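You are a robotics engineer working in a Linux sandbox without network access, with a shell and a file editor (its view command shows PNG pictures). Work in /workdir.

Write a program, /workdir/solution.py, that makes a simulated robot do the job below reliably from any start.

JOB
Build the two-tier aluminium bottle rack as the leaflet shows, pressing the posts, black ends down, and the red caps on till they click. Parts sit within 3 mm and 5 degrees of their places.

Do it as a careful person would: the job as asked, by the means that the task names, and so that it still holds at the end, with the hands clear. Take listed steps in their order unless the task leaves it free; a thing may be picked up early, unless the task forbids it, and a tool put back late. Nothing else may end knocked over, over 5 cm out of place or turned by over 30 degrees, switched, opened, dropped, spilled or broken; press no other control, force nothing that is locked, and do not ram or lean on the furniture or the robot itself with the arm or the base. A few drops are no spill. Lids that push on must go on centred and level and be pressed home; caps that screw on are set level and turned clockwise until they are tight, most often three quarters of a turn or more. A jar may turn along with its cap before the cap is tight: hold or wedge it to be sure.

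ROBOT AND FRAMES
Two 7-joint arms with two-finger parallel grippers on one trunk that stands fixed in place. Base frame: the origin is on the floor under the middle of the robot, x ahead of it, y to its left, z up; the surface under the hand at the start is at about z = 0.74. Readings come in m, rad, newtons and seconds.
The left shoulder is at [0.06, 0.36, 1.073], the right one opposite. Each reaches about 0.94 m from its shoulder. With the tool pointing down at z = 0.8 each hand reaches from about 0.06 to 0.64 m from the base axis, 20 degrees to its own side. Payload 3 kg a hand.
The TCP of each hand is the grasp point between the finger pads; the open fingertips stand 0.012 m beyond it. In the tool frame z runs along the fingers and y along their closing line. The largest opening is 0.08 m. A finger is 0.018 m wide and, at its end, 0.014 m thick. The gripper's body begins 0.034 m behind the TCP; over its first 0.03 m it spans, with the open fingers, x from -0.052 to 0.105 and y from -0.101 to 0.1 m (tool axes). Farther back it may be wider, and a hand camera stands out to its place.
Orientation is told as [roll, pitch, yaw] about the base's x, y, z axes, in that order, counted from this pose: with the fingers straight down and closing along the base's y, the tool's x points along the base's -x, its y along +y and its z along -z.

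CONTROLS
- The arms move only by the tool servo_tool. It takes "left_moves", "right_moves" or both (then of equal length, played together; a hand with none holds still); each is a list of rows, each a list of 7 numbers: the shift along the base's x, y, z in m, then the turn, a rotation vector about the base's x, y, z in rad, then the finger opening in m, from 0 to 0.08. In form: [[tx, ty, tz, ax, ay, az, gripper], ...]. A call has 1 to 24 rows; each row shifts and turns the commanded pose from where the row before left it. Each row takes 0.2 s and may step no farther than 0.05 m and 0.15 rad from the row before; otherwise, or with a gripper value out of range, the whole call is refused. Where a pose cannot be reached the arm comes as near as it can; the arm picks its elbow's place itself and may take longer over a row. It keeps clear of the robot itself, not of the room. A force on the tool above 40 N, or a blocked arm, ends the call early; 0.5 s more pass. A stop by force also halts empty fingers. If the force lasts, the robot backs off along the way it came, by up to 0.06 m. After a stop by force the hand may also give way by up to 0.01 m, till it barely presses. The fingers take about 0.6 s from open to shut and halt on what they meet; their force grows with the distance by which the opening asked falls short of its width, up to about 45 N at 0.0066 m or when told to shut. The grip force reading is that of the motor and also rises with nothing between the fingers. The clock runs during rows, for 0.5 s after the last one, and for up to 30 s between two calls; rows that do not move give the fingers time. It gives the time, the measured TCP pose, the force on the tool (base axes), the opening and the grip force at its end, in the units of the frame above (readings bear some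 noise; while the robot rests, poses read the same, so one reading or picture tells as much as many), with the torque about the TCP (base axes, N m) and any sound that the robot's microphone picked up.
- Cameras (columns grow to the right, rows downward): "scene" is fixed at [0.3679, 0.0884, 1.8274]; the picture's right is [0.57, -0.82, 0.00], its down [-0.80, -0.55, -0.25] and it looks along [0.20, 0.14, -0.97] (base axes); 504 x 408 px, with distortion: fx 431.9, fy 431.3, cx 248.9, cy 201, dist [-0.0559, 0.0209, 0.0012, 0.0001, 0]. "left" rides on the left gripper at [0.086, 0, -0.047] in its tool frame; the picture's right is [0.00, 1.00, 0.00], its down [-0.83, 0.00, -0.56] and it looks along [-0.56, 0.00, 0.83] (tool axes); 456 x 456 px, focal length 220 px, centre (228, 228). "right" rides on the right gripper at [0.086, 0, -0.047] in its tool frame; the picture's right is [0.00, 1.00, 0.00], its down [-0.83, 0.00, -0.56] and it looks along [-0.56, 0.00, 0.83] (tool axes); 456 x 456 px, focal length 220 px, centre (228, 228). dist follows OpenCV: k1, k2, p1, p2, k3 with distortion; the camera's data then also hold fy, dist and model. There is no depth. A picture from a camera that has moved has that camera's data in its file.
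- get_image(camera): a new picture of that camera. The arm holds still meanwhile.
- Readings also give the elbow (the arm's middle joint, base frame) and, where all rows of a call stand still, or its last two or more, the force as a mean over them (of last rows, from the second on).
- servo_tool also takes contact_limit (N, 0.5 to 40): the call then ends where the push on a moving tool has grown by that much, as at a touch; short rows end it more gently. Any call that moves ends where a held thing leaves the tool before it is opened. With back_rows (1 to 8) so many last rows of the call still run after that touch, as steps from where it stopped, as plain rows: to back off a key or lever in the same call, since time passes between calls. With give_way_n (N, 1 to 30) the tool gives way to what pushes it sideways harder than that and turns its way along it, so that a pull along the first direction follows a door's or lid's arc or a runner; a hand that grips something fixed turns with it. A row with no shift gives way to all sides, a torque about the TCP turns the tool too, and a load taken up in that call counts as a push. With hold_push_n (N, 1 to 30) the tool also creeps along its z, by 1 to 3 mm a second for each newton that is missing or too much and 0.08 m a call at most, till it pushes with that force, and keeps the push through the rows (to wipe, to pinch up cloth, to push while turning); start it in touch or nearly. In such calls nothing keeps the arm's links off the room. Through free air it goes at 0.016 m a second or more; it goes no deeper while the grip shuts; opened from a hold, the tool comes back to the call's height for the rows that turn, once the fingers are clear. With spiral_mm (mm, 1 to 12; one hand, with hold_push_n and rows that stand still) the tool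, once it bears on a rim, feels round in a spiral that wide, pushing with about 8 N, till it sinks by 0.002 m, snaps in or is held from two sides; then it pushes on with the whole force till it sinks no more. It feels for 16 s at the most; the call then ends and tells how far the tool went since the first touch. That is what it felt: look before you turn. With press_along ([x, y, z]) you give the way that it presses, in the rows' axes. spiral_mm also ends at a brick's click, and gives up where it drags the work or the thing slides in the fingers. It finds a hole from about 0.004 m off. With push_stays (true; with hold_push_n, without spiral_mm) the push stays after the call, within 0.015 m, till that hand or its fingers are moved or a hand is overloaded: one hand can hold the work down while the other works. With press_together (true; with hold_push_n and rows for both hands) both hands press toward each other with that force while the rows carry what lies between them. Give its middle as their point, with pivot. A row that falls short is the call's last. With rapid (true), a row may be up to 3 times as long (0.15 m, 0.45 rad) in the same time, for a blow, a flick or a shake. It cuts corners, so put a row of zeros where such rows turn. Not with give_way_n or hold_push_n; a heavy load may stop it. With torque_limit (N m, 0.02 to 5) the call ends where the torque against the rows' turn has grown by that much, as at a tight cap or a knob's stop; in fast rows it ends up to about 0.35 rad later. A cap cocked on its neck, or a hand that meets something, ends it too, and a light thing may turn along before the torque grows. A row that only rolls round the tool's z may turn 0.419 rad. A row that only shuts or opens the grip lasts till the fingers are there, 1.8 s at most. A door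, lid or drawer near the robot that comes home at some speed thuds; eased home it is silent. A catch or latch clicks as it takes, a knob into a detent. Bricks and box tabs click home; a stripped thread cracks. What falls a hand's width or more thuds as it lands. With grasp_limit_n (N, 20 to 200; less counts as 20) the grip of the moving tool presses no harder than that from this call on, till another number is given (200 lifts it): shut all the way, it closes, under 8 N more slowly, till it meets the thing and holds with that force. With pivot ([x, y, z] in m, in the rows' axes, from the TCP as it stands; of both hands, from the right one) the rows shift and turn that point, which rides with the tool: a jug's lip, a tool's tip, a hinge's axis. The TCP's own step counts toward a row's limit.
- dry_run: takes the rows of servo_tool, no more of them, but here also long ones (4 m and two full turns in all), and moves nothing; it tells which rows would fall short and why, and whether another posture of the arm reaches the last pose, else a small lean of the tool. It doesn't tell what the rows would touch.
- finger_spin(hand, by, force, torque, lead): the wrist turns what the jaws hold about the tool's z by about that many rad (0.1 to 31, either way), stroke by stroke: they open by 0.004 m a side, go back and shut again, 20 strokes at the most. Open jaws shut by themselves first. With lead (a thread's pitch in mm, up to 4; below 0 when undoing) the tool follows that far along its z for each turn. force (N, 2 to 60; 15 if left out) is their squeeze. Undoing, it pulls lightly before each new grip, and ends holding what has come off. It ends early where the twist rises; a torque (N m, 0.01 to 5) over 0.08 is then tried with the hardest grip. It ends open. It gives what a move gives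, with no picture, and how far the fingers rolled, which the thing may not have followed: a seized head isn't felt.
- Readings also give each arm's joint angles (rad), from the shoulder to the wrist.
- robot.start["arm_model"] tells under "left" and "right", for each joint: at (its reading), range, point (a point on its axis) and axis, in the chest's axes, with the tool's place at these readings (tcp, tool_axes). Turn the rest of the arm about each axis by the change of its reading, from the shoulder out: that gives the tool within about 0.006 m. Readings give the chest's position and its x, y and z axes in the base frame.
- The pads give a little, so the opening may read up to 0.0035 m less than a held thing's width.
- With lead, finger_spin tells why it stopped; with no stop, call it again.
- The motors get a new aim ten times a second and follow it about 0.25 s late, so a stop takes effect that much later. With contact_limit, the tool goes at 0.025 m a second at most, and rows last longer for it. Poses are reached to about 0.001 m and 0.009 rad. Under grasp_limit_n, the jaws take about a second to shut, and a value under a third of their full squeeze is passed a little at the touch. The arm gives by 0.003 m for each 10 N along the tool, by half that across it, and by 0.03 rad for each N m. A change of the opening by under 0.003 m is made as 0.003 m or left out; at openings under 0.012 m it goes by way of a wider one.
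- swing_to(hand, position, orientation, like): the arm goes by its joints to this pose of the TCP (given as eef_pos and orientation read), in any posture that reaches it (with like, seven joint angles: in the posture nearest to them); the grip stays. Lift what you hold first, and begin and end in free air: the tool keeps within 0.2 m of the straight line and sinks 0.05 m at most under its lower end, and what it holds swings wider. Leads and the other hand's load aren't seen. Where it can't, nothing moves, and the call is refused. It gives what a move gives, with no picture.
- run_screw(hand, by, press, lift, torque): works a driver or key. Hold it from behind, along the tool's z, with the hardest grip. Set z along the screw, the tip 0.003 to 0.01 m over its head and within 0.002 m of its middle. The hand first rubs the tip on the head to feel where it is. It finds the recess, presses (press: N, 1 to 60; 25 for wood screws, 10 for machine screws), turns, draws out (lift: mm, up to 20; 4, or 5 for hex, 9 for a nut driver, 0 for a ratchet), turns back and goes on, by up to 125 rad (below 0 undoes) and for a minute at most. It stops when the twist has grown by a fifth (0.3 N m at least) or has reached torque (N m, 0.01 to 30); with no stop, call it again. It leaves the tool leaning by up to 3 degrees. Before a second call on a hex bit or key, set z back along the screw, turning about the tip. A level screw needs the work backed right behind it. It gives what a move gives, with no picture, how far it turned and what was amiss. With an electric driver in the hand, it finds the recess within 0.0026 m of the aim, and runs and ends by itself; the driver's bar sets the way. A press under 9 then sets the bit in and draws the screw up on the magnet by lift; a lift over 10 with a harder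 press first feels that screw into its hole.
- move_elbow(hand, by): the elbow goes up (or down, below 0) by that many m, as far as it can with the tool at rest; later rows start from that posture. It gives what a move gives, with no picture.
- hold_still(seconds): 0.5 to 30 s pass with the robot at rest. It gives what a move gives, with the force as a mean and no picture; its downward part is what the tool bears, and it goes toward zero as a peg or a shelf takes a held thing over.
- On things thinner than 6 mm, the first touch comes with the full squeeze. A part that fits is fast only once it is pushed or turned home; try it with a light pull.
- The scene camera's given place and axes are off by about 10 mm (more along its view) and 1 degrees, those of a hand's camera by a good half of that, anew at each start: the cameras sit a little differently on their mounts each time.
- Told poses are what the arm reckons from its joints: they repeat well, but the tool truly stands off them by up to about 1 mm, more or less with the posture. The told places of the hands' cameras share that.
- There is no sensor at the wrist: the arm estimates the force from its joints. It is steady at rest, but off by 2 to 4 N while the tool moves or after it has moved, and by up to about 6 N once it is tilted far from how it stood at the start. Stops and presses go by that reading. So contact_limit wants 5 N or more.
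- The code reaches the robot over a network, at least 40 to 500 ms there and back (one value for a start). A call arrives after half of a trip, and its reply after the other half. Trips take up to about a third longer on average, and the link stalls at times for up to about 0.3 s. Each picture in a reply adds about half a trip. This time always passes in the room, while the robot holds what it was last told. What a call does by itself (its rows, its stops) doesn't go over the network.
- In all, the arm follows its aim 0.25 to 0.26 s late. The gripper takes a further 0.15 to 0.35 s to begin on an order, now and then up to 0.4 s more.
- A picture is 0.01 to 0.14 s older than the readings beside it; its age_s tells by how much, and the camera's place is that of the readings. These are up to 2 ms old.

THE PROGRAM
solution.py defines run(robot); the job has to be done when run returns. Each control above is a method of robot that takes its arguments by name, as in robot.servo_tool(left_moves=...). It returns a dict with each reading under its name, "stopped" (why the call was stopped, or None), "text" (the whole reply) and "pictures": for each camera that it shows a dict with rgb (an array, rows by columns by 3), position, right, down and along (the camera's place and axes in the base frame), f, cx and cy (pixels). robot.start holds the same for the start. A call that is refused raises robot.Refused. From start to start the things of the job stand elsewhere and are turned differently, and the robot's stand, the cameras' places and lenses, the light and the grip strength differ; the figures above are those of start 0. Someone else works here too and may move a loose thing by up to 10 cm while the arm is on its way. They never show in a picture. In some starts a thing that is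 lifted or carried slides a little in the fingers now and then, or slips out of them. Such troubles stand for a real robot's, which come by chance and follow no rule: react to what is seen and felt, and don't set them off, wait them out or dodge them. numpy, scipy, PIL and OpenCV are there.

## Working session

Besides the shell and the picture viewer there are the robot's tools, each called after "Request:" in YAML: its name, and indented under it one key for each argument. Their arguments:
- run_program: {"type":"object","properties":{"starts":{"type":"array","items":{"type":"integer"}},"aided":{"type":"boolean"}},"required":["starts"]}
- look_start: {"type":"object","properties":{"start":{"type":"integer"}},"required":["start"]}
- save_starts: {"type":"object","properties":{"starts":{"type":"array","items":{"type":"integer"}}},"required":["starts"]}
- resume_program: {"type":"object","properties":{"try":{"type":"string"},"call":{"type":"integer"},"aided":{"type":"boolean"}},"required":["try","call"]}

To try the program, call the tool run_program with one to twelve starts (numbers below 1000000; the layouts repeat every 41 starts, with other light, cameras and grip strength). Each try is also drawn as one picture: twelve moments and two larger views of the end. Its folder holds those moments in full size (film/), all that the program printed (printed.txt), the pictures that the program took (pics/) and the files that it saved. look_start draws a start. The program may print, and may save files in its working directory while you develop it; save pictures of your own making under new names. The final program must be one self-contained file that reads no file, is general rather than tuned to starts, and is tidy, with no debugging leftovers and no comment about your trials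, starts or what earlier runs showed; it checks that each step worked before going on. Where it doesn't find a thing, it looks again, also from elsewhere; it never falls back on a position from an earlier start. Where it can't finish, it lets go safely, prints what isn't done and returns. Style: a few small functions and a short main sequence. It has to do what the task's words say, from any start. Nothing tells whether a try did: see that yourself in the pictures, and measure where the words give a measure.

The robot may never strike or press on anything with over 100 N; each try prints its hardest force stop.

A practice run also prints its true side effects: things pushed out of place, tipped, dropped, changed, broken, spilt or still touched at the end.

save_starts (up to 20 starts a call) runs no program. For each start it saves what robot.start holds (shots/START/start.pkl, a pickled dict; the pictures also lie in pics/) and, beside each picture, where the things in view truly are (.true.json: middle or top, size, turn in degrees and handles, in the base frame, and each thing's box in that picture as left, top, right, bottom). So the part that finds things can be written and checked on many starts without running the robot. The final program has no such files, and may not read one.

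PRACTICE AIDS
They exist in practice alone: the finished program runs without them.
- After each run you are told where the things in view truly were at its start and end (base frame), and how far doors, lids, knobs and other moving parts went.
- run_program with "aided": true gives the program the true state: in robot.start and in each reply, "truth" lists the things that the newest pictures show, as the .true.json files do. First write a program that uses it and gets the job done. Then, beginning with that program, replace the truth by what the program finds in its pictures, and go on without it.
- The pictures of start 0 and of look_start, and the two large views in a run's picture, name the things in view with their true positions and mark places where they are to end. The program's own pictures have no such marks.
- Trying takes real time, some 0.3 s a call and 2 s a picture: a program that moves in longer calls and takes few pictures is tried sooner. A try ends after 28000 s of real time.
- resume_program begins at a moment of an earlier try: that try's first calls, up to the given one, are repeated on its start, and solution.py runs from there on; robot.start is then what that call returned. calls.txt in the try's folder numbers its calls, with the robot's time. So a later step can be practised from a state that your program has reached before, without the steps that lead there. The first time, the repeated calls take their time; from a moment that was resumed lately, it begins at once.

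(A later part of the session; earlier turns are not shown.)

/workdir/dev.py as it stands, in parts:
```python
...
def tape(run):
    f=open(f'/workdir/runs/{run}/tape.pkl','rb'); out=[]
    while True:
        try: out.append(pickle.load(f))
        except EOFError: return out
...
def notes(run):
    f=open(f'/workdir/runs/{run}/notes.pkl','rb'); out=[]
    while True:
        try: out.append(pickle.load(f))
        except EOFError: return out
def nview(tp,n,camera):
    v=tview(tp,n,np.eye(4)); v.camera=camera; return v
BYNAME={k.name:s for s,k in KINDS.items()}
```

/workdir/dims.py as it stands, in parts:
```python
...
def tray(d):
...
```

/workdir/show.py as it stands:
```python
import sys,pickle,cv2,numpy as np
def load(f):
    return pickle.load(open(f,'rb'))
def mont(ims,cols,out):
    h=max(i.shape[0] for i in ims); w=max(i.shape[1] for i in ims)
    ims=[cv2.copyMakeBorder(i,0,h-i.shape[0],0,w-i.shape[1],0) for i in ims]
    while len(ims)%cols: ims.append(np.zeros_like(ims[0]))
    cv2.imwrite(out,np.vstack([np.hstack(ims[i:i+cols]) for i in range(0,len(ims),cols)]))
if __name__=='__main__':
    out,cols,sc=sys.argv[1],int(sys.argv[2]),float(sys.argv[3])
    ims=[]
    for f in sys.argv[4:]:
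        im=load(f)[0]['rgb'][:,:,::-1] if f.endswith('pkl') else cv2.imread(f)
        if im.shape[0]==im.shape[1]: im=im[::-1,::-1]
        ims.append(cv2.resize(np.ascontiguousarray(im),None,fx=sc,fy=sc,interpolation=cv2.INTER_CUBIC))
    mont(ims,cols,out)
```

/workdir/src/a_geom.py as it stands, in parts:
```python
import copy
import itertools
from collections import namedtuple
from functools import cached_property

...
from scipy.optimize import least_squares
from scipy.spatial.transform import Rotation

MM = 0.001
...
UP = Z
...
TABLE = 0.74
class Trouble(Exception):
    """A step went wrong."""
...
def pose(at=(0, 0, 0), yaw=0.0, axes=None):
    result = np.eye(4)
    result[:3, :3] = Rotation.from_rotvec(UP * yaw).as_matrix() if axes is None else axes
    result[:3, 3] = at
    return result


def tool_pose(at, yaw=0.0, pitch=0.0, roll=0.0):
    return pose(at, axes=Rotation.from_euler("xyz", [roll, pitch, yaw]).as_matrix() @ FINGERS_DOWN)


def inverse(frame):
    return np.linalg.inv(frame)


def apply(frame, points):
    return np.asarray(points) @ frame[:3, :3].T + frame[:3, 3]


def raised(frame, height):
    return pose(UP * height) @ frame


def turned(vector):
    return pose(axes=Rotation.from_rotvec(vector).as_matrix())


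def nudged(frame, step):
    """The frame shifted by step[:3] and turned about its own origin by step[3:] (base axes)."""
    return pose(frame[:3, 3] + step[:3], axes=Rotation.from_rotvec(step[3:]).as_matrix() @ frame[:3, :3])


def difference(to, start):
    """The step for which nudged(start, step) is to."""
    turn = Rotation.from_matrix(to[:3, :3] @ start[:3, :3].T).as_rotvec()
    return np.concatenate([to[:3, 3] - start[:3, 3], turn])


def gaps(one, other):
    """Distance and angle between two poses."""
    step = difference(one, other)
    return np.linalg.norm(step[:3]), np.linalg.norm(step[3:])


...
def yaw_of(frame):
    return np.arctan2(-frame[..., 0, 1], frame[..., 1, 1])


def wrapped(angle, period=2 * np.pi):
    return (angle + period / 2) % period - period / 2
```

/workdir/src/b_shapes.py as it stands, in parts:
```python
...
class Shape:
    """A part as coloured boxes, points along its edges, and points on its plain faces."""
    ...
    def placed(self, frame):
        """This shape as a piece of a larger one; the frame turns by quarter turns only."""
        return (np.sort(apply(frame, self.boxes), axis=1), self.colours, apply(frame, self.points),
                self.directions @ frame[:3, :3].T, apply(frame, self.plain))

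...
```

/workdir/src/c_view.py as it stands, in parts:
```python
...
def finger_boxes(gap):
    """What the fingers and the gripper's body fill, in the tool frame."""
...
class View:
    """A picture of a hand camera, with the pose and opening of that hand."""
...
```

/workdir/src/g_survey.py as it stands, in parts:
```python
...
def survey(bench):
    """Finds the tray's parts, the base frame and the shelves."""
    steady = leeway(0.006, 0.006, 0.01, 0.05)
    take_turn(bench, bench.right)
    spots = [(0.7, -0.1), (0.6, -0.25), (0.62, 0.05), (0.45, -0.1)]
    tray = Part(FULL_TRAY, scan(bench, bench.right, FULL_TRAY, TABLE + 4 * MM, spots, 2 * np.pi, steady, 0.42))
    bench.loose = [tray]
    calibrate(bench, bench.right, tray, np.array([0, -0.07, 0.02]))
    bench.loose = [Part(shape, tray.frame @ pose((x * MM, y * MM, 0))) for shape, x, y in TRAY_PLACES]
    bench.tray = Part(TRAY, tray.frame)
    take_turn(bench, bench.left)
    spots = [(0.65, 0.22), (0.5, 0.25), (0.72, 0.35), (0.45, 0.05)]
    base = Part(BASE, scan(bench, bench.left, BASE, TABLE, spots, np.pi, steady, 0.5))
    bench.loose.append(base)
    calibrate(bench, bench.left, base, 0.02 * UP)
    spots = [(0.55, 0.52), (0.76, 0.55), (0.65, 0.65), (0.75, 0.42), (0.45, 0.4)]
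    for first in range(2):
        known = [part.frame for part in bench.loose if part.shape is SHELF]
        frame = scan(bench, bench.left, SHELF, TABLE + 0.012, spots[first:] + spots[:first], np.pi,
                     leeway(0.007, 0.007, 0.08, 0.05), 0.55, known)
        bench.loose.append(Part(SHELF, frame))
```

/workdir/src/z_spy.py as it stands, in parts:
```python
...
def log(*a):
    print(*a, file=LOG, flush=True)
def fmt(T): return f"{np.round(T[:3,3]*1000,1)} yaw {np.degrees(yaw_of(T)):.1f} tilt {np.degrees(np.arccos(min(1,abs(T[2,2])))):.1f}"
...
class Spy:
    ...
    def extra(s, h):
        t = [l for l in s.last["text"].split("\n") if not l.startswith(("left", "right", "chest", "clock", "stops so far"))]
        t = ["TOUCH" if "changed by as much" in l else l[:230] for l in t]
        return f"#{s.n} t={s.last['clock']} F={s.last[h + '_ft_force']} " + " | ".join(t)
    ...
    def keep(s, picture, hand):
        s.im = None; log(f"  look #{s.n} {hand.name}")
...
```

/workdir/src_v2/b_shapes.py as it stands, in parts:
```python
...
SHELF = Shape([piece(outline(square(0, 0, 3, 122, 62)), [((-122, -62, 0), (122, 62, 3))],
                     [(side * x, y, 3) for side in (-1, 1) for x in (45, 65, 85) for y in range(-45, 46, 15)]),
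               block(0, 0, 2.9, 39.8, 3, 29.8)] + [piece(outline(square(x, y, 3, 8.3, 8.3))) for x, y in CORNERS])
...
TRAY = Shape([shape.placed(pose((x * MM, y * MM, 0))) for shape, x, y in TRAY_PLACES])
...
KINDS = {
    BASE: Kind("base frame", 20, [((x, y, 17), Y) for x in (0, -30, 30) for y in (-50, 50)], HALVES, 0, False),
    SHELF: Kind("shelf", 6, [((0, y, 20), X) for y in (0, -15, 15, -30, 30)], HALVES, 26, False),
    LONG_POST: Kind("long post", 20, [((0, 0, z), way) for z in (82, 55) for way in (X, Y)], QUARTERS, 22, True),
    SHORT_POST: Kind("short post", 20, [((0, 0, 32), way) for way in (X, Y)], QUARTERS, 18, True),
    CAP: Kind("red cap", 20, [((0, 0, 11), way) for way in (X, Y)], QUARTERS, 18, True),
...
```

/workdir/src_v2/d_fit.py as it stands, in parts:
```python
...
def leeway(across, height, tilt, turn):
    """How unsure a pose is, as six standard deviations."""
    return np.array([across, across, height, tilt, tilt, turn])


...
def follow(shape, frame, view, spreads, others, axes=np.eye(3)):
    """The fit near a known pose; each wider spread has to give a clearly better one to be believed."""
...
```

View /workdir/m.jpg

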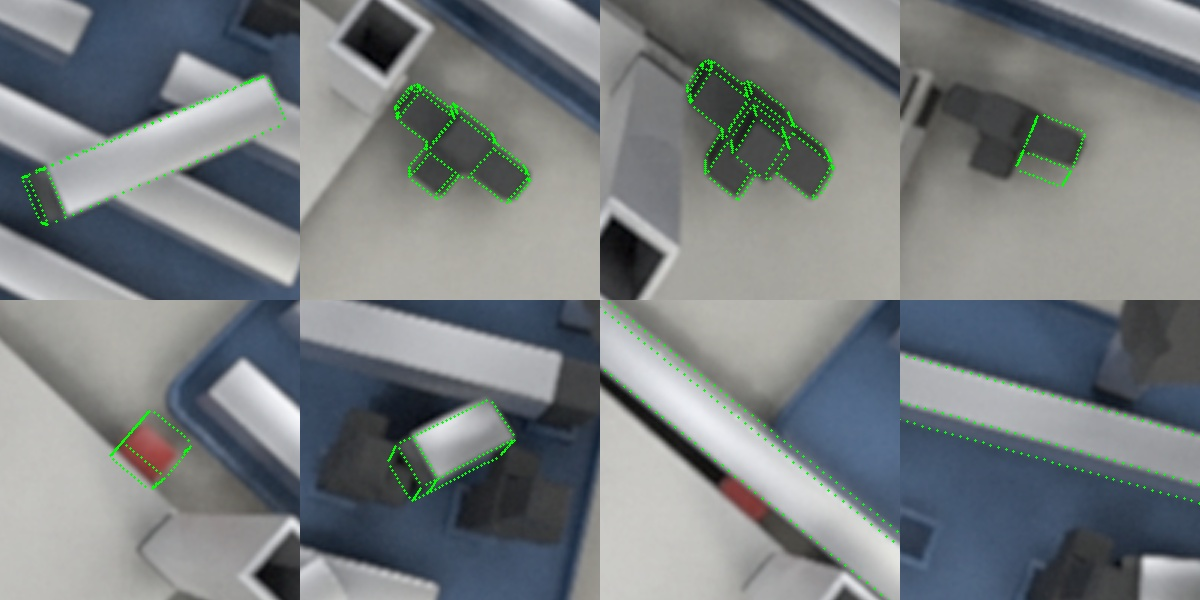

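```bash
cd /workdir && cat > src/e_hand.py <<'E'

# ---------------------------------------------------------------- a hand

CAMERA_PLACE, CAMERA_AXIS = np.array([0.086, 0, -0.047]), np.array([-0.56, 0, 0.83])
HAND_BULK = MM * np.array([[[-33, -101, -110], [33, 101, -34]], [[-52, -101, -110], [-33, 101, -44]],
                           [[33, -25, -110], [90, 25, -42]], [[90, -25, -110], [105, 25, -52]],
                           [[-50, -50, -260], [50, 50, -110]]])


def looking_at(point, distance, yaw, pitch):
    """The tool pose from which the camera sees the point in the middle of its picture."""
    tool = tool_pose((0, 0, 0), yaw, pitch)
    tool[:3, 3] = point - apply(tool, CAMERA_PLACE + distance * CAMERA_AXIS)
    return tool


class Hand:
    """One arm: its moves, its fingers and its camera."""

    def __init__(self, robot, name):
        self.robot, self.name = robot, name
        self.side = 1 if name == "left" else -1
        self.shoulder = np.array(robot.start["chest position"]) + robot.start["arm_model"][name]["point"][0]
        self.mount = np.eye(4)
        self.part = self.in_hand = None
        self.sounds = ""
        self.read(robot.start)
        self.aim, self.opening = self.tool, min(self.gap, 0.08)

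    def read(self, reply):
        roll, pitch, yaw = reply[self.name + "_orientation"]
        self.tool = tool_pose(reply[self.name + "_eef_pos"], yaw, pitch, roll)
        self.gap, self.joints = reply[self.name + "_finger_gap"], reply[self.name + "_joint angles"]
        self.stopped = reply["stopped"] or ""
        self.sounds += reply.get("heard") or ""

    def holds(self):
        return self.gap > 3 * MM

    def bearing(self, tool):
        out = tool[..., :3, 3] - self.shoulder
        return np.arctan2(out[..., 1], out[..., 0])

    def wrist_turn(self, tool):
        """How far the wrist is turned from the middle of its range, and the yaw of that middle."""
        middle = self.bearing(tool) - self.side * np.pi / 4
        return wrapped(yaw_of(tool) - middle), middle

    def wrist(self, tool):
        """Where the forearm ends."""
        along = tool[..., :3, 2]
        out = tool[..., :3, 3] - 0.207 * along - self.shoulder
        across = out - along * (out * along).sum(-1, keepdims=True)
        return self.shoulder + out - 0.088 * across / np.linalg.norm(across, axis=-1, keepdims=True)

    def reaches(self, tool):
        stretch = np.linalg.norm(self.wrist(tool) - self.shoulder, axis=-1)
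        return (stretch > 0.27) & (stretch < 0.706) & (np.abs(self.wrist_turn(tool)[0]) < 2.55)

    def boxes(self, tool, opening):
        """What fingers, hand and wrist fill, in the tool frame."""
        wrist = apply(inverse(tool), self.wrist(tool))
        return np.concatenate([finger_boxes(opening)[1:], HAND_BULK, [[wrist - 0.05, wrist + 0.05]]])

    def between(self, start, goal, step, turn_step=0.125):
        """Poses along a straight line; the wrist turns the way that its range allows."""
        yaws = [sum(self.wrist_turn(frame)) for frame in (start, goal)]
        leans = [pose(yaw=-yaw) @ pose(axes=frame[:3, :3]) for yaw, frame in zip(yaws, (start, goal))]
        lean, shift = difference(leans[1], leans[0]), goal[:3, 3] - start[:3, 3]
        turn = np.hypot(yaws[1] - yaws[0], np.linalg.norm(lean))
        count = int(max(1, np.ceil(np.linalg.norm(shift) / step), np.ceil(turn / turn_step)))
        return [pose(start[:3, 3] + t * shift, (1 - t) * yaws[0] + t * yaws[1]) @ nudged(leans[0], t * lean)
                for t in np.arange(1, count + 1) / count]

    def track(self, goals, step, turn_step=0.125):
        poses = [self.aim]
        for goal in goals:
            poses += self.between(poses[-1], goal, step, turn_step)
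        return poses

    def rows(self, track):
        rows = [[*map(float, difference(b, a)), float(self.opening)] for a, b in zip(track, track[1:])]
        return {self.name + "_moves": rows}

    def can_follow(self, *goals):
        """Asks the robot whether the arm would get through these poses."""
        return "fall short" not in self.robot.dry_run(**self.rows(self.track(goals, 1.0, 1.5)))["text"]

    def move(self, *goals, step=0.04, rest=0, **options):
        """Goes through the goals; tells whether it got to the last without a stop."""
        track = self.track(goals, step)
        track += [track[-1]] * rest
        for first in range(0, len(track) - 1, 24):
            leg = track[first:first + 25]
            self.read(self.robot.servo_tool(**self.rows(leg), **options))
            distance, angle = gaps(self.tool, leg[-1])
            log(f"  move {self.name} {fmt(self.tool)} err {np.round(difference(self.tool, leg[-1]) * 1000, 1)} gap {self.gap}", options or "", self.robot.extra(self.name))  #dev
            arrived = not self.stopped and distance < 0.004 and angle < 0.04
            self.aim = nudged(leg[-1], 0.25 * difference(self.tool, leg[-1])) if arrived else self.tool
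            if self.part and not self.holds():
                raise Trouble(f"the {self.part.name} left the fingers")
            if not arrived and (self.stopped or first + 25 >= len(track) or distance > 0.02):
                return False
        return True

    def go(self, *goals, step=0.04):
        """A move through free air, which has to arrive."""
        if self.move(*goals, step=step):
            return
        if self.stopped or gaps(self.tool, goals[-1])[0] > 0.03 or not self.move(goals[-1], step=step):
            raise Trouble(f"the {self.name} hand did not get where it should")

    def grip(self, opening):
        self.opening = float(np.clip(opening, 0, 0.08))
        self.move(self.aim, rest=1)

    def unwind(self):
        """Brings the arm back to its plain posture, elbow up, about the tool where it is."""
        like = [float(self.bearing(self.tool)), 0.3, 0.0, 2.0, 0.0, 0.9, float(self.bearing(self.tool))]
        with contextlib.suppress(self.robot.Refused):
            self.read(self.robot.swing_to(hand=self.name, position=self.tool[:3, 3].tolist(),
                                          orientation=[0.0, 0.0, float(yaw_of(self.tool))], like=like))
            self.aim = self.tool
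            log("  unwind", self.name, self.joints)  #dev

    def look(self):
        picture = self.robot.get_image(camera=self.name)["pictures"][self.name]
        view = View(picture, self.tool, self.gap, self.mount)
        self.robot.keep(view, self)  #dev
        return view

E
cat > src/f_bench.py <<'E'

# ---------------------------------------------------------------- what stands on the table, and the ways round it

class Part:
    def __init__(self, shape, frame, name=None):
        self.shape, self.frame, self.name = shape, frame, name or KINDS[shape].name
        self.strayed = self.clicked = False

    def points(self):
        return apply(self.frame, self.shape.points)

    def middle(self):
        return apply(self.frame, self.shape.middle)


class Bench:
    """The hands, the loose parts, the missing ones, and the rack as far as it is built."""

    def __init__(self, robot):
        self.robot = robot
        self.left, self.right = self.hands = Hand(robot, "left"), Hand(robot, "right")
        self.loose, self.missing, self.built = [], [], []
        self.rack = self.tray = None

    def add_to_rack(self, shape, place):
        self.built.append((shape, place))
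        self.rack.shape = Shape([shape.placed(place) for shape, place in self.built])

    def lose(self, part):
        """Notes that the part has to be looked for."""
        if part in self.loose:
            self.loose.remove(part)
        if part not in self.missing:
            self.missing.append(part)

    def resting(self, without=None):
        return [part for part in self.loose + [self.rack, self.tray] if part and part is not without]

    def things(self, without=None):
        """The (shape, pose) of everything known, held parts too."""
        held = [(hand.part.shape, hand.tool @ hand.in_hand) for hand in self.hands if hand.part not in (None, without)]
        return [(part.shape, part.frame) for part in self.resting(without)] + held

    def obstacles(self, without=None):
        return np.concatenate([np.zeros((0, 3))] + [part.points() for part in self.resting(without)])

    def leaflet_stand(self):
        """Points on the room that the leaflet takes, leaning behind the tray and to its left."""
        x, y = self.tray.frame[:2, 3]
        return np.array([(x + 0.14 + 0.2 * up, y + along, TABLE + up)
                         for up in np.arange(0, 0.3, 0.02) for along in np.arange(0, 0.48, 0.02)])


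def lowest(boxes, frame):
    return frame[2, 3] + (boxes * frame[2, :3]).min(1).sum(1).min()


def within(boxes, points, margin):
    """Which of the points come within the margin of one of the boxes."""
    return ((points[:, None] > boxes[:, 0] - margin) & (points[:, None] < boxes[:, 1] + margin)).all(2).any(1)


def lift_needed(boxes, frame, points, margin):
    """How far the frame has to rise for its boxes to be above and clear of the points by the margin."""
    boxes, up = boxes + [[-margin], [margin]], np.where(np.abs(frame[2, :3]) < 1e-6, 1e-6, frame[2, :3])
    middles, halves = apply(frame, boxes.mean(1)), (boxes[:, 1] - boxes[:, 0]) / 2 @ np.abs(frame[:3, :3]).T
    points = points[(np.abs(points[:, :2] - frame[:2, 3]) < (np.abs(middles - frame[:3, 3]) + halves).max(0)[:2]).all(1)]
    near = (np.abs(points[:, :1] - middles[:, 0]) < halves[:, 0]) & (np.abs(points[:, 1:2] - middles[:, 1]) < halves[:, 1])
    point, box = np.nonzero(near)
    spans = (apply(inverse(frame), points[point])[:, None] - boxes[box]) / up
    enter, leave = spans.min(1).max(1), spans.max(1).min(1)
    return leave[enter < leave].max(initial=-1)


def has_room(hand, tool, opening, obstacles, floor):
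    """Whether the hand can come straight down to this pose."""
    boxes = hand.boxes(tool, opening)
    return lowest(boxes, tool) > floor + 3 * MM and lift_needed(boxes, tool, obstacles, 2 * MM) < 0


def route(bench, hand, goal):
    """Poses that lead up and across to above the goal, high enough to clear what is near the way."""
    corners = [hand.aim.copy(), goal.copy()]
    for frame in corners if gaps(*corners)[0] > 0.2 else []:
        frame[0, 3] = min(frame[0, 3], 0.7)
    way = [frame.copy() for frame in hand.track(corners + [goal], 0.025 if hand.part else 0.035)]
    margin, floor = (0.018, TABLE + 0.04) if hand.part else (0.03, TABLE + 0.125)
    obstacles, heights = bench.obstacles(), []
    for tool in way:
        bulks = [(hand.boxes(tool, max(hand.gap, hand.opening)), tool)]
        bulks += [(hand.part.shape.boxes, tool @ hand.in_hand)] if hand.part else []
        lifts = [max(lift_needed(*bulk, obstacles, margin), floor - lowest(*bulk)) for bulk in bulks]
        heights.append(tool[2, 3] + max(lifts if hand.part else lifts + [0]))
    heights = np.max([heights, [hand.aim[2, 3]] + heights[:-1], heights[1:] + [goal[2, 3]]], axis=0)
    heights = np.minimum(np.maximum.accumulate(heights), np.maximum.accumulate(heights[::-1])[::-1])
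    for tool, height in zip(way, heights):
        tool[2, 3] = height
    return way


def travel(bench, hand, goal):
    """Up, across and down to the goal."""
    way = route(bench, hand, goal)
    for leg in (way[:1], way[1:], [goal]):
        leg = [frame for frame, before in zip(leg, [hand.aim] + leg) if max(gaps(frame, before)) > 2e-3]
        if leg:
            hand.go(*leg, step=0.03 if hand.part else 0.045)


def park(bench, hand):
    """Takes the hand out of the way, and its arm back to the plain posture."""
    goal = tool_pose((0.52, hand.side * 0.5, TABLE + 0.32))
    if gaps(goal, hand.tool)[0] > 0.02:
        travel(bench, hand, goal)
    if abs(hand.joints[2]) > 0.6:
        hand.unwind()


def take_turn(bench, hand):
    park(bench, bench.right if hand is bench.left else bench.left)
    if abs(hand.joints[2]) > 0.9:
        park(bench, hand)

E
cat > src/h_plan.py <<'E'

# ---------------------------------------------------------------- choosing a grasp

# grasp: the tool in the part's frame once it is held; skew: how the open hand is turned off that, for reach or room
Plan = namedtuple("Plan", "hand grasp skew goal width opening")
SKEWS = [X * 0] + [axis * angle for axis in (X, Z) for angle in (0.1, -0.1, 0.2, -0.2, 0.35, -0.35, 0.5, -0.5)]
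SKEWS += [Z * 0.7, Z * -0.7] + [X * roll + Z * yaw for roll in (0.25, -0.25) for yaw in (0.3, -0.3)]


def grasps(part):
    """Tool poses in the part's frame that come from above as it now lies, each with its cost and width."""
    upright = part.frame[2, :3]
    for rank, (at, closing, width) in enumerate(KINDS[part.shape].grips):
        if abs(upright @ closing) > 0.75:
            continue
        top = max((side * axis for axis in (X, Y, Z) for side in (1, -1) if not axis @ closing), key=upright.dot)
        for across, pitch in itertools.product((closing, -closing), np.arange(-10, 13) / 10):
            axes = np.array([np.cross(top, across), across, -top]).T @ turned(Y * pitch)[:3, :3]
            ways = [top, -axes[:, 2]] if abs(pitch) > 0.45 else [top]
            for lift, way in [(0, top), *itertools.product((5.5, 8.5, 12), ways)]:
                yield 0.15 * rank + 0.05 * lift + 30 * width, pose(at + lift * MM * way, axes=axes), width


def strain(hand, tools, most_lean=1.25):
    """How awkward these tool poses are for the hand; without end where it can't take them."""
    lean = np.arccos(np.clip(-tools[..., 2, 2], -1, 1))
    cost = 5 * lean + 5 * lean ** 2 + 0.3 * np.abs(yaw_of(tools)) + 0.2 * np.abs(hand.wrist_turn(tools)[0])
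    able = hand.reaches(tools) & hand.reaches(raised(tools, 0.06)) & (lean < most_lean)
    return np.where(able, cost + 0.75 * (hand.side > 0), np.inf)


def pads_fit(shape, grasp, width):
    """Whether the shut fingers and the hand are clear of the rest of the part."""
    points = apply(inverse(grasp), shape.points)
    return not (within(HAND_BULK, points, 3 * MM).any() or within(finger_boxes(width + 4 * MM)[1:], points, MM).any())


def plan_grasp(bench, part, goals, most_lean):
    """The plainest grasp with reach and room both at the part and at one of the goals, or None."""
    if not goals:
        return None
    costs, poses, widths = map(np.array, zip(*grasps(part)))
    skews = np.array([turned(skew) for skew in SKEWS])
    starts, ends = part.frame @ poses @ skews[:, None], np.array(goals)[:, None] @ poses
    end_costs = np.array([strain(hand, ends, most_lean) for hand in bench.hands])
    totals = np.array([strain(hand, starts) for hand in bench.hands]) + end_costs.min(1, keepdims=True)
    totals += costs + 40 * np.linalg.norm(SKEWS, axis=1, keepdims=True)
    others = np.vstack([bench.obstacles(without=part), bench.leaflet_stand()])

    @cache
    def surroundings(goal=None):
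        points = apply(part.frame if goal is None else goals[goal], part.shape.points)
        return np.vstack([others, points]), points[:, 2].min()

    @cache
    def best_goal(h, n):
        order = [goal for goal in np.argsort(end_costs[h, :, n])[:5] if np.isfinite(end_costs[h, goal, n])]
        order = (goal for goal in order if has_room(bench.hands[h], ends[goal, n], widths[n] + 9 * MM, *surroundings(goal)))
        return next(order, None) if pads_fit(part.shape, poses[n], widths[n]) else None

    for h, s, n in zip(*np.unravel_index(np.argsort(totals, axis=None)[:np.isfinite(totals).sum()], totals.shape)):
        hand, goal = bench.hands[h], best_goal(h, n)
        for opening in [] if goal is None else widths[n] + np.array([14, 9, 24, 36] if s else [14, 9]) * MM:
            if opening <= 0.08 and has_room(hand, starts[s, n], opening, *surroundings()):
                return Plan(hand, poses[n], skews[s], goals[goal], widths[n], opening)
    return None


def free_places(bench, part, up):
    """Poses of the part with this side up, on the barest bit of the table that each hand reaches with ease."""
    x, y = bench.tray.frame[:2, 3]
    spots = np.array(list(itertools.product(np.arange(0.37, x - 0.05, 0.02), np.arange(y - 0.16, y + 0.35, 0.02))))
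    obstacles = bench.obstacles(without=part)
    room = np.minimum(KDTree(obstacles[:, :2]).query(spots)[0], 0.17)
    tip = pose(axes=Rotation.align_vectors([UP], [up])[0].as_matrix()) @ pose(-part.shape.middle)
    height, places = TABLE - apply(tip, part.shape.points)[:, 2].min(), []
    for hand in bench.hands:
        stretch = np.linalg.norm(spots - hand.shoulder[:2], axis=1)
        spot = spots[np.argmax(room - 0.1 * np.abs(stretch - 0.52) - np.maximum(stretch - 0.65, 0))]
        places += [pose((*spot, height), yaw) @ tip for yaw in np.arange(12) * np.pi / 6]
    return [place for place in places if lift_needed(part.shape.boxes, place, obstacles, 0.012) < 0]


def better_sides(part):
    """Sides to turn up, the best first; a squat part may be let go on a slant, from which it settles."""
    now = part.frame[2, :3]
    for up in (Z, X, Y, -X, -Y):
        yield up
        toward, half = now - up * (now @ up), part.shape.half
        slant = 0.6 * np.arctan(half.min() / (half @ np.abs(up)))
        if np.linalg.norm(toward) > 0.7 and slant > 0.2:
            yield up * np.cos(slant) + toward / np.linalg.norm(toward) * np.sin(slant)

E
python3 - <<'E'
def sub(f,a,b,n=1):
    s=open(f).read(); assert a in s,(f,a); open(f,'w').write(s.replace(a,b,n))
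f='/workdir/src/a_geom.py'
sub(f,'import copy\n','import contextlib\nimport copy\n')
sub(f,'import cached_property','import cache, cached_property')
sub(f,'from scipy.spatial.transform','from scipy.spatial import KDTree\nfrom scipy.spatial.transform')
f='/workdir/src/g_survey.py'
sub(f,'2 * np.pi, steady, 0.42))','2 * np.pi, steady, 0.42), "tray")')
sub(f,'Part(TRAY, tray.frame)','Part(TRAY, tray.frame, "tray")')
E
python3 --version; grep -h "^relocate\|^hold" runs/014_*/log.txt | awk '{k=($1=="hold")?"hold":$2" "$3; v=($1=="hold")?$2:(($3 ~ /^0/)?$3:$4); if($3 ~ /^0/)k=$2; if(!(k in m)||v<m[k])m[k]=v} END{for(k in m)print k,m[k]}'; grep -h PLACED runs/014_*/log.txt | sed 's/\[ */[/' | awk -F'[][]' '{split($2,a," "); d=sqrt(a[1]^2+a[2]^2+a[3]^2); r=sqrt(a[4]^2+a[5]^2+a[6]^2); if(d>m[$1])m[$1]=d; if(r>q[$1])q[$1]=r} END{for(k in m)print k,m[k],q[k]}'
```

```text
Python 3.13.15
red cap 0.67
short rail 0.72
shelf 0.74
guard rail 0.65
short post 0.48
hold 0.37
long rail 0.7
corner joint 0.47
base frame 0.71
rack 0.45
long post 0.69
PLACED short post  4.47325 68.999
PLACED guard rail  2.0025 13.8018
PLACED shelf  1.14018 7.96806
PLACED long rail  1.39284 22.2081
PLACED corner joint  1.42127 19.246
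PLACED short rail  1.74642 11.9746
PLACED long post  1.56844 15.4357
PLACED red cap  1.11803 16.2524
```

```bash
cd /workdir && grep "^relocate\|^hold" runs/014_*/log.txt | grep " 0\.[345][0-9]* \[" | sed 's/runs.014_//; s/.log.txt//; s/  */ /g' | awk '{print}' | cut -c1-150 | head -50; grep -h "PLACED short post" runs/014_*/log.txt
```

```text
start2:relocate shelf 0.86 [630. 545.6 759.3] yaw 90.2 tilt 0.4 [-0.3 -0.9 -0.5 -2.7 5.9 0.3]
start2:relocate long post 0.69 [486.7 240.4 766.8] yaw -89.3 tilt 0.5 [-0.1 -0.2 -1.3 2.6 12. 5.1]
start2:relocate rack 0.7 [438.4 130.3 738.9] yaw -89.5 tilt 0.3 [ 0.5 0.2 -0.5 2.1 -1.3 3.1]
start2:relocate rack 0.71 [437.7 129.9 738.8] yaw -89.6 tilt 0.4 [-0.6 -0.4 -0.1 2.3 -0.8 -1.4]
start2:relocate long post 0.82 [388.1 19.8 766.8] yaw -89.5 tilt 0.5 [-1. -0. 0.4 1.6 12.1 -0. ]
start2:relocate rack 0.74 [437.5 129.7 739.3] yaw -89.7 tilt 0.4 [-0.2 -0.2 0.4 -2.5 0.3 -2. ]
start2:relocate rack 0.72 [438.2 129.2 739.3] yaw -89.9 tilt 0.3 [ 0.7 -0.5 0. -2.3 -0.2 -2.7]
start2:relocate rack 0.71 [437.1 130.1 739.1] yaw -90.1 tilt 0.3 [-1.1 0.9 -0.2 -1.7 0.6 -3.6]
start2:relocate long post 0.82 [387. 240.6 766.8] yaw -90.3 tilt 0.3 [-0.8 1.5 -0.1 2.9 9.6 -7.7]
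start2:relocate corner joint 0.55 [ 702.1 -156.9 743.5] yaw -89.7 tilt 0.1 [ 0. 0.4 0.2 0.2 -0.1 5.1]
start2:hold 0.37 [ 0.2 -0. 0. -1.4 0.7 0.8]
start2:hold 0.48 [ 0.5 1.2 0.2 -5.7 0.2 2.9]
start2:hold 0.45 [ 0.3 -0.6 0.4 -0.7 -6.5 -0.3]
start2:hold 0.57 [ 0.2 1.1 0.3 6.4 3.9 -1.2]
start2:hold 0.56 [ 0.3 -0.3 0.1 1.5 3.5 -1.6]
start2:relocate rack 0.59 [436.4 130.7 740. ] yaw -90.1 tilt 0.1 [-0.1 0.3 0.3 1.9 -0.7 0.3]
start2:relocate rack 0.54 [436.4 130.3 740.4] yaw -90.0 tilt 0.1 [ 0. -0. 0.2 -2.9 1.7 1. ]
start2:relocate rack 0.55 [436.4 130.3 740.4] yaw -90.0 tilt 0.2 [ 0. -0.1 -0. -0.4 -0. -0.4]
start2:relocate rack 0.54 [436.1 130.2 740.4] yaw -90.1 tilt 0.2 [-0.3 -0.1 0.1 -0. 1.4 -1.2]
start2:hold 0.57 [-0. 0.2 0.1 -0.1 3.9 0.8]
start2:relocate rack 0.57 [436.5 130.1 739.8] yaw -89.9 tilt 0.1 [ 0.3 -0.1 -0.7 1.4 -0.2 4.1]
start2:hold 0.59 [-0.1 -0.1 0.2 -0.3 -3.8 0.3]
start2:relocate rack 0.55 [436.9 129.9 739.7] yaw -89.7 tilt 0.1 [ 0.4 -0.1 -0.1 1.1 0.6 2.4]
start2:relocate rack 0.54 [436.7 130.2 739.6] yaw -89.8 tilt 0.1 [-0.1 0.2 -0. 1.1 -0.9 -0.5]
start2:relocate rack 0.67 [436.6 130.5 739.5] yaw -89.9 tilt 0.3 [-0.2 -0.6 0.2 0.6 2.7 1. ]
start2:relocate red cap 0.79 [387.3 20.7 891. ] yaw -89.8 tilt 0.4 [ 0.2 -0.2 -0.2 0.3 4.7 4.1]
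start2:relocate rack 0.7 [436. 130.5 739.5] yaw -90.1 tilt 0.3 [-0.6 0. 0.1 -2.1 1.2 -2. ]
start2:relocate rack 0.7 [436.4 130.2 739. ] yaw -90.0 tilt 0.4 [ 0.4 -0.3 -0.5 -0.8 1.5 0.1]
start2:relocate rack 0.73 [436.2 130. 739.5] yaw -90.2 tilt 0.3 [-0.2 -0.2 0.5 0.2 -2.3 -1.8]
start2:relocate red cap 0.67 [387.3 240.5 890.8] yaw -90.3 tilt 0.4 [-0.3 0.1 -0.5 1.8 -0.9 -3.8]
start2:relocate rack 0.67 [436.6 129.8 739.1] yaw -90.4 tilt 0.3 [ 0.4 -0.2 -0.4 -1.4 -1. -4.3]
start2:relocate rack 0.7 [437. 129.7 739. ] yaw -90.4 tilt 0.3 [ 0.4 -0.1 -0.1 -0.8 0. 0.2]
start2:relocate short post 0.48 [485.6 17. 891.8] yaw -89.7 tilt 1.7 [-0.5 -3. -0.5 33.6 -3.2 9. ]
start29:relocate long post 0.87 [436.7 74. 768.3] yaw -89.7 tilt 0.3 [-0.5 0.1 0.5 1.3 -3.1 0.6]
start29:relocate rack 0.73 [387.8 183.1 740.6] yaw -89.9 tilt 0.3 [ 0.1 -0.2 0.2 -0.6 -0.5 -1.5]
start29:relocate long post 0.86 [436.7 293.7 768.1] yaw -89.4 tilt 0.3 [-0.4 0.1 -0.3 -2.2 0.1 7.3]
start29:relocate rack 0.75 [387.3 184. 739.9] yaw -89.7 tilt 0.3 [-0.5 0.9 -0.8 0.4 -0.3 2.7]
start29:relocate rack 0.69 [387.7 184.4 739.6] yaw -89.7 tilt 0.3 [ 0.4 0.4 -0.2 1. -0.3 1. ]
start29:relocate rack 0.74 [387.6 183.9 739.8] yaw -89.6 tilt 0.3 [-0.1 -0.5 0.1 2.6 -0.3 0.9]
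start29:relocate rack 0.64 [386.2 184.2 740.7] yaw -90.3 tilt 0.3 [ -1.4 0.3 0.9 -0.7 0.2 -11.4]
start29:hold 0.57 [ 0.2 -0. -0. 5.8 1.3 -0.9]
start29:relocate corner joint 0.8 [437. 293.4 848.2] yaw -179.9 tilt 0.4 [-0.3 -0.6 0.4 2.1 7.4 3.5]
start29:hold 0.49 [-0.5 0.1 0. 2.3 7.6 -1.3]
start29:hold 0.56 [-1.5 -0.9 -0. -0.8 0.8 1.2]
start29:hold 0.54 [ 0.4 0.1 0.3 -1.1 -0.1 -1.2]
start29:hold 0.52 [-0.1 1.3 0. 8.1 3.3 -2.5]
start29:hold 0.58 [ 0.2 0.4 0.2 1.4 -1.1 -1.2]
start29:hold 0.53 [-0.6 -0. -0.1 0.1 9. -0.2]
start29:relocate corner joint 0.73 [337.4 295.4 847.6] yaw -91.2 tilt 0.3 [ 0.4 0.1 -0.8 -3.5 1.9 -11.8]
start29:hold 0.57 [-0.8 0.3 -0.1 8.4 8.7 -1.6]
PLACED short post [ 0.7  4.4  0.4 32.2 -3.9 60.9] 'snap'
PLACED short post [-0.3 -0.6 -0.9  3.5 -0.3  2. ] 'snap'
PLACED short post [ -0.5   0.4  -0.9  -0.2 -17.5   1.9] 'snap'
PLACED short post [ -0.1   0.2  -0.7   2.3 -18.6  -2.2] 'snap'
PLACED short post [  0.4  -0.5  -1.3   2.  -20.   -3.8] 'snap'
PLACED short post [ -0.3  -0.   -0.3  -0.1 -22.1   1.1] 'snap'
PLACED short post [-0.2  0.3 -0.6 -1.8 -7.4 -5.2] 'snap'
PLACED short post [ -0.6   0.6   0.8   2.3 -12.3  -1.8] 'snap'
PLACED short post [ 0.3  0.3 -0.2  0.8  1.3 -5.8] 'snap'
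```

```bash
cd /workdir && grep -n -B22 -A3 "PLACED short post \[ 0.7  4.4" runs/014_start2/log.txt | grep -v tier | sed 's/  */ /g' | cut -c1-200; grep -n -B12 "^hold 0.37" runs/014_start2/log.txt | grep look; grep -B6 "^relocate rack 0.4" runs/014_*/log.txt | grep "look\|rack 0.4" | cut -c1-150; cat > t13.py <<'E'
from dev import *
run='014_start2'; tp=tape(run); N=notes(run); ims=[]
ks=[(n,k) for w,n,k in N if w=='relocate' and k['kind']=='short post']
ks=ks[1:2]+[(n,k) for w,n,k in N if w=='hold' and k['kind']=='corner joint'][:1]
for n,k in ks:
    print(n); ims.append(cv2.imread(f'runs/{run}/o{n:03d}.jpg')[::-1,::-1][100:700,156:756])
mont(ims,2,'m.jpg')
E
python3 t13.py
```

```text
967- look #402 right
971-hold 0.83 [-1.7 -0.2 -0.2 1.4 11.4 -2.1]
974-relocate rack 0.74 [436.3 129.8 740. ] yaw -90.3 tilt 0.2 [-0.8 0.1 1. -0.1 -1.1 2.2]
975- move right [486.4 19.4 950. ] yaw -0.7 tilt 0.6 err [ 0.7 -0.1 0.3 -0.8 8.8 -7.6] gap 0.0197 #403 t=761.3 F=[-0.7, -0.9, -0.8] 
976- move right [486.6 19.8 942.9] yaw -0.7 tilt 0.6 err [ 0.9 0.3 22.2 -0.8 8.8 -7.6] gap 0.0197 {'contact_limit': 8} #404 t=763.6 F=[-0.3, -1.5, -0.3] TOUCH
977-LEFT TO GO [ 0.9 0.3 14.2 -0.8 8.8 -7.6]
978- move right [487.5 7.8 929.1] yaw -1.4 tilt 0.4 err [ 0.9 -12. -13.8 13.9 -5.3 -10.9] gap 0.0196 {'hold_push_n': 12, 'spiral_mm': 4, 'press_along': [0, 0, -1]} #405 t=780.6 F=[-3.0, 7.0, 6.5] the 
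979- move right [487.6 12.7 927.4] yaw -1.0 tilt 0.7 err [ 1.9 -6.8 10.2 2.2 0.8 -11.6] gap 0.0196 {'contact_limit': 15} #406 t=783.7 F=[-2.4, -1.3, 1.1] heard: snap | TOUCH
980-LEFT TO GO [ 1.9 -6.8 -1.3 2.2 0.8 -11.6]
981- move right [488.2 12.1 927.1] yaw -1.0 tilt 0.7 err [ 0.6 -0.6 -0.3 -0. 0. 0. ] gap 0.0316 #407 t=785.4 F=[0.3, -0.4, 0.0] 
982- move right [488.6 12.3 976.8] yaw -1.0 tilt 0.7 err [ 0.8 -0.2 -0.5 -0. 0. -0. ] gap 0.0316 #408 t=787.0 F=[0.3, -0.3, -0.8] 
983- look #409 right
986-relocate rack 0.62 [440.8 125. 739.3] yaw -93.2 tilt 0.2 [ 4.5 -4.8 -0.7 1.2 -0.2 -51.9]
988-relocate short post 0.48 [485.6 17. 891.8] yaw -89.7 tilt 1.7 [-0.5 -3. -0.5 33.6 -3.2 9. ]
989:PLACED short post [ 0.7 4.4 0.4 32.2 -3.9 60.9] 'snap'
990-PICK short post right [ 0. 0. 32.] yaw 90.0 tilt 0.0 0.0 0.034
991- move right [ 808.8 -138.5 967.4] yaw -0.3 tilt 0.3 err [ 0.7 -0.6 -0.4 -0.7 4.1 -5. ] gap 0.0346 #410 t=791.9 F=[-0.2, 0.1, -1.4] 
992- move right [ 808.3 -137.7 821.6] yaw -0.3 tilt 0.1 err [ 0.2 0.2 1.4 -0.7 1.1 -5. ] gap 0.0346 #411 t=793.5 F=[0.8, -0.7, 0.2] 
395-  look #178 right
runs/014_start29/log.txt:relocate rack 0.47 [385.5 185.1 741. ] yaw -90.3 tilt 0.2 [-0.9  0.5  0.2 -0.5  0.5  2.2]
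runs/014_start29/log.txt:relocate rack 0.45 [385.9 185.6 740.9] yaw -90.3 tilt 0.2 [ 0.4  0.5 -0.1 -1.  -0.   0.3]
runs/014_start29/log.txt:relocate rack 0.46 [386.  185.3 740.8] yaw -90.2 tilt 0.3 [ 0.1 -0.4 -0.2 -0.8  0.1  0.2]
runs/014_start29/log.txt-  look #272 right
runs/014_start29/log.txt:relocate rack 0.49 [385.7 184.6 740.6] yaw -90.5 tilt 0.2 [-0.2 -0.7 -0.1  1.2  0.6 -4.4]
runs/014_start29/log.txt:relocate rack 0.49 [387.  184.2 739.9] yaw -90.1 tilt 0.5 [-0.  -0.1  0.   1.  -0.9  1. ]
409
178
```

View /workdir/m.jpg

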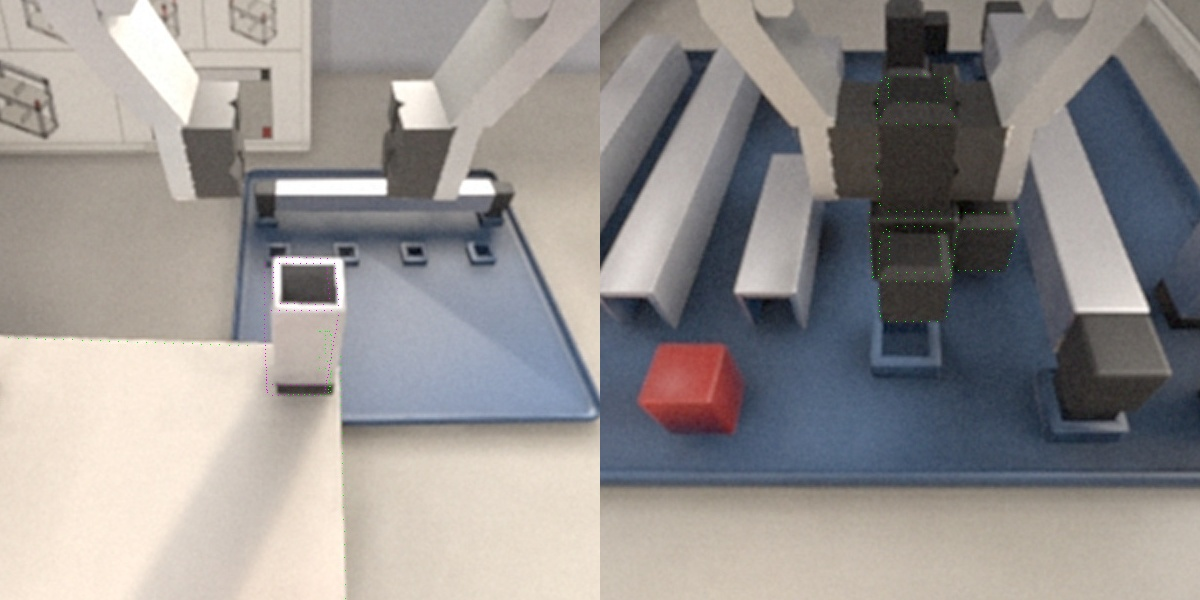

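```bash
cd /workdir && cat > src/i_work.py <<'E'

# ---------------------------------------------------------------- taking and setting down

STANDING = [leeway(0.002, 0.0005, 0.003, 0.02), leeway(0.007, 0.0005, 0.003, 0.06), leeway(0.006, 0.001, 0.1, 0.1)]
LEANING = [leeway(0.002, 0.002, 0.025, 0.02), leeway(0.007, 0.004, 0.06, 0.05)]
BUILT = [leeway(0.002, 0.001, 0.002, 0.012), leeway(0.006, 0.001, 0.002, 0.05)]
PLACED = [leeway(0.001, 0.001, 0.015, 0.015), leeway(0.003, 0.005, 0.06, 0.04)]
HELD = [np.array([across, sideways, down, 0.006, swing, 0.008]) for across, sideways, down, swing
        in ((0.003, 0.001, 0.0003, 0.012), (0.003, 0.001, 0.002, 0.05), (0.007, 0.001, 0.005, 0.15))]
E
cat > t14.py <<'E'
from dev import *
import dev
dev.log=lambda *a:None
rng=np.random.default_rng(0); R={}
for run in sys.argv[1:]:
    tp=tape(run)
    for w,n,k in notes(run):
        if w!='relocate' or k['kind']=='rack': continue
        sh=BYNAME[k['kind']]; v=nview(tp,n,k['camera'])
        oth=[(BYNAME[a],T) for a,T in k['others'] if a in BYNAME]
        if k['frame'][2,3]>0.762 : continue
        sp=LEANING if sh is SHELF else STANDING
        t=follow(sh,k['frame'],v,sp,oth)[0]
        a=rng.uniform(0,6.3); F=pose((0.032*np.cos(a),0.032*np.sin(a),0))@k['frame']
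        f,G=follow(sh,F,v,sp,oth+[(sh,k['frame'])])
        R.setdefault(k['kind'],[]).append((t,f if gaps(G,k['frame'])[0]>0.005 else 0))
for k,a in R.items(): a=np.array(a); print(k,np.sort(a[:,0])[:4],np.sort(a[:,1])[::-1][:5])
E
python3 t14.py 014_start2 014_start29 014_start30 014_start8 014_start37
```

```text
base frame [0.72 0.73 0.78 0.8 ] [0.57 0.48 0.35 0.31 0.  ]
shelf [0.81 0.84 0.84 0.85] [0.51 0.37 0.   0.   0.  ]
long post [0.69 0.74 0.74 0.75] [0.77 0.65 0.63 0.59 0.58]
corner joint [0.47 0.53 0.56 0.61] [0.7  0.48 0.34 0.33 0.33]
long rail [0.75 0.83 0.85 0.86] [0.78 0.75 0.73 0.73 0.71]
short rail [0.73 0.75 0.76 0.77] [0.5  0.5  0.39 0.36 0.32]
red cap [0.63 0.68 0.72 0.73] [0.81 0.37 0.34 0.3  0.2 ]
short post [0.74 0.77 0.81 0.82] [0.75 0.67 0.64 0.3  0.29]
guard rail [0.65 0.83 0.91 0.94] [0.62 0.6  0.52 0.49]
```

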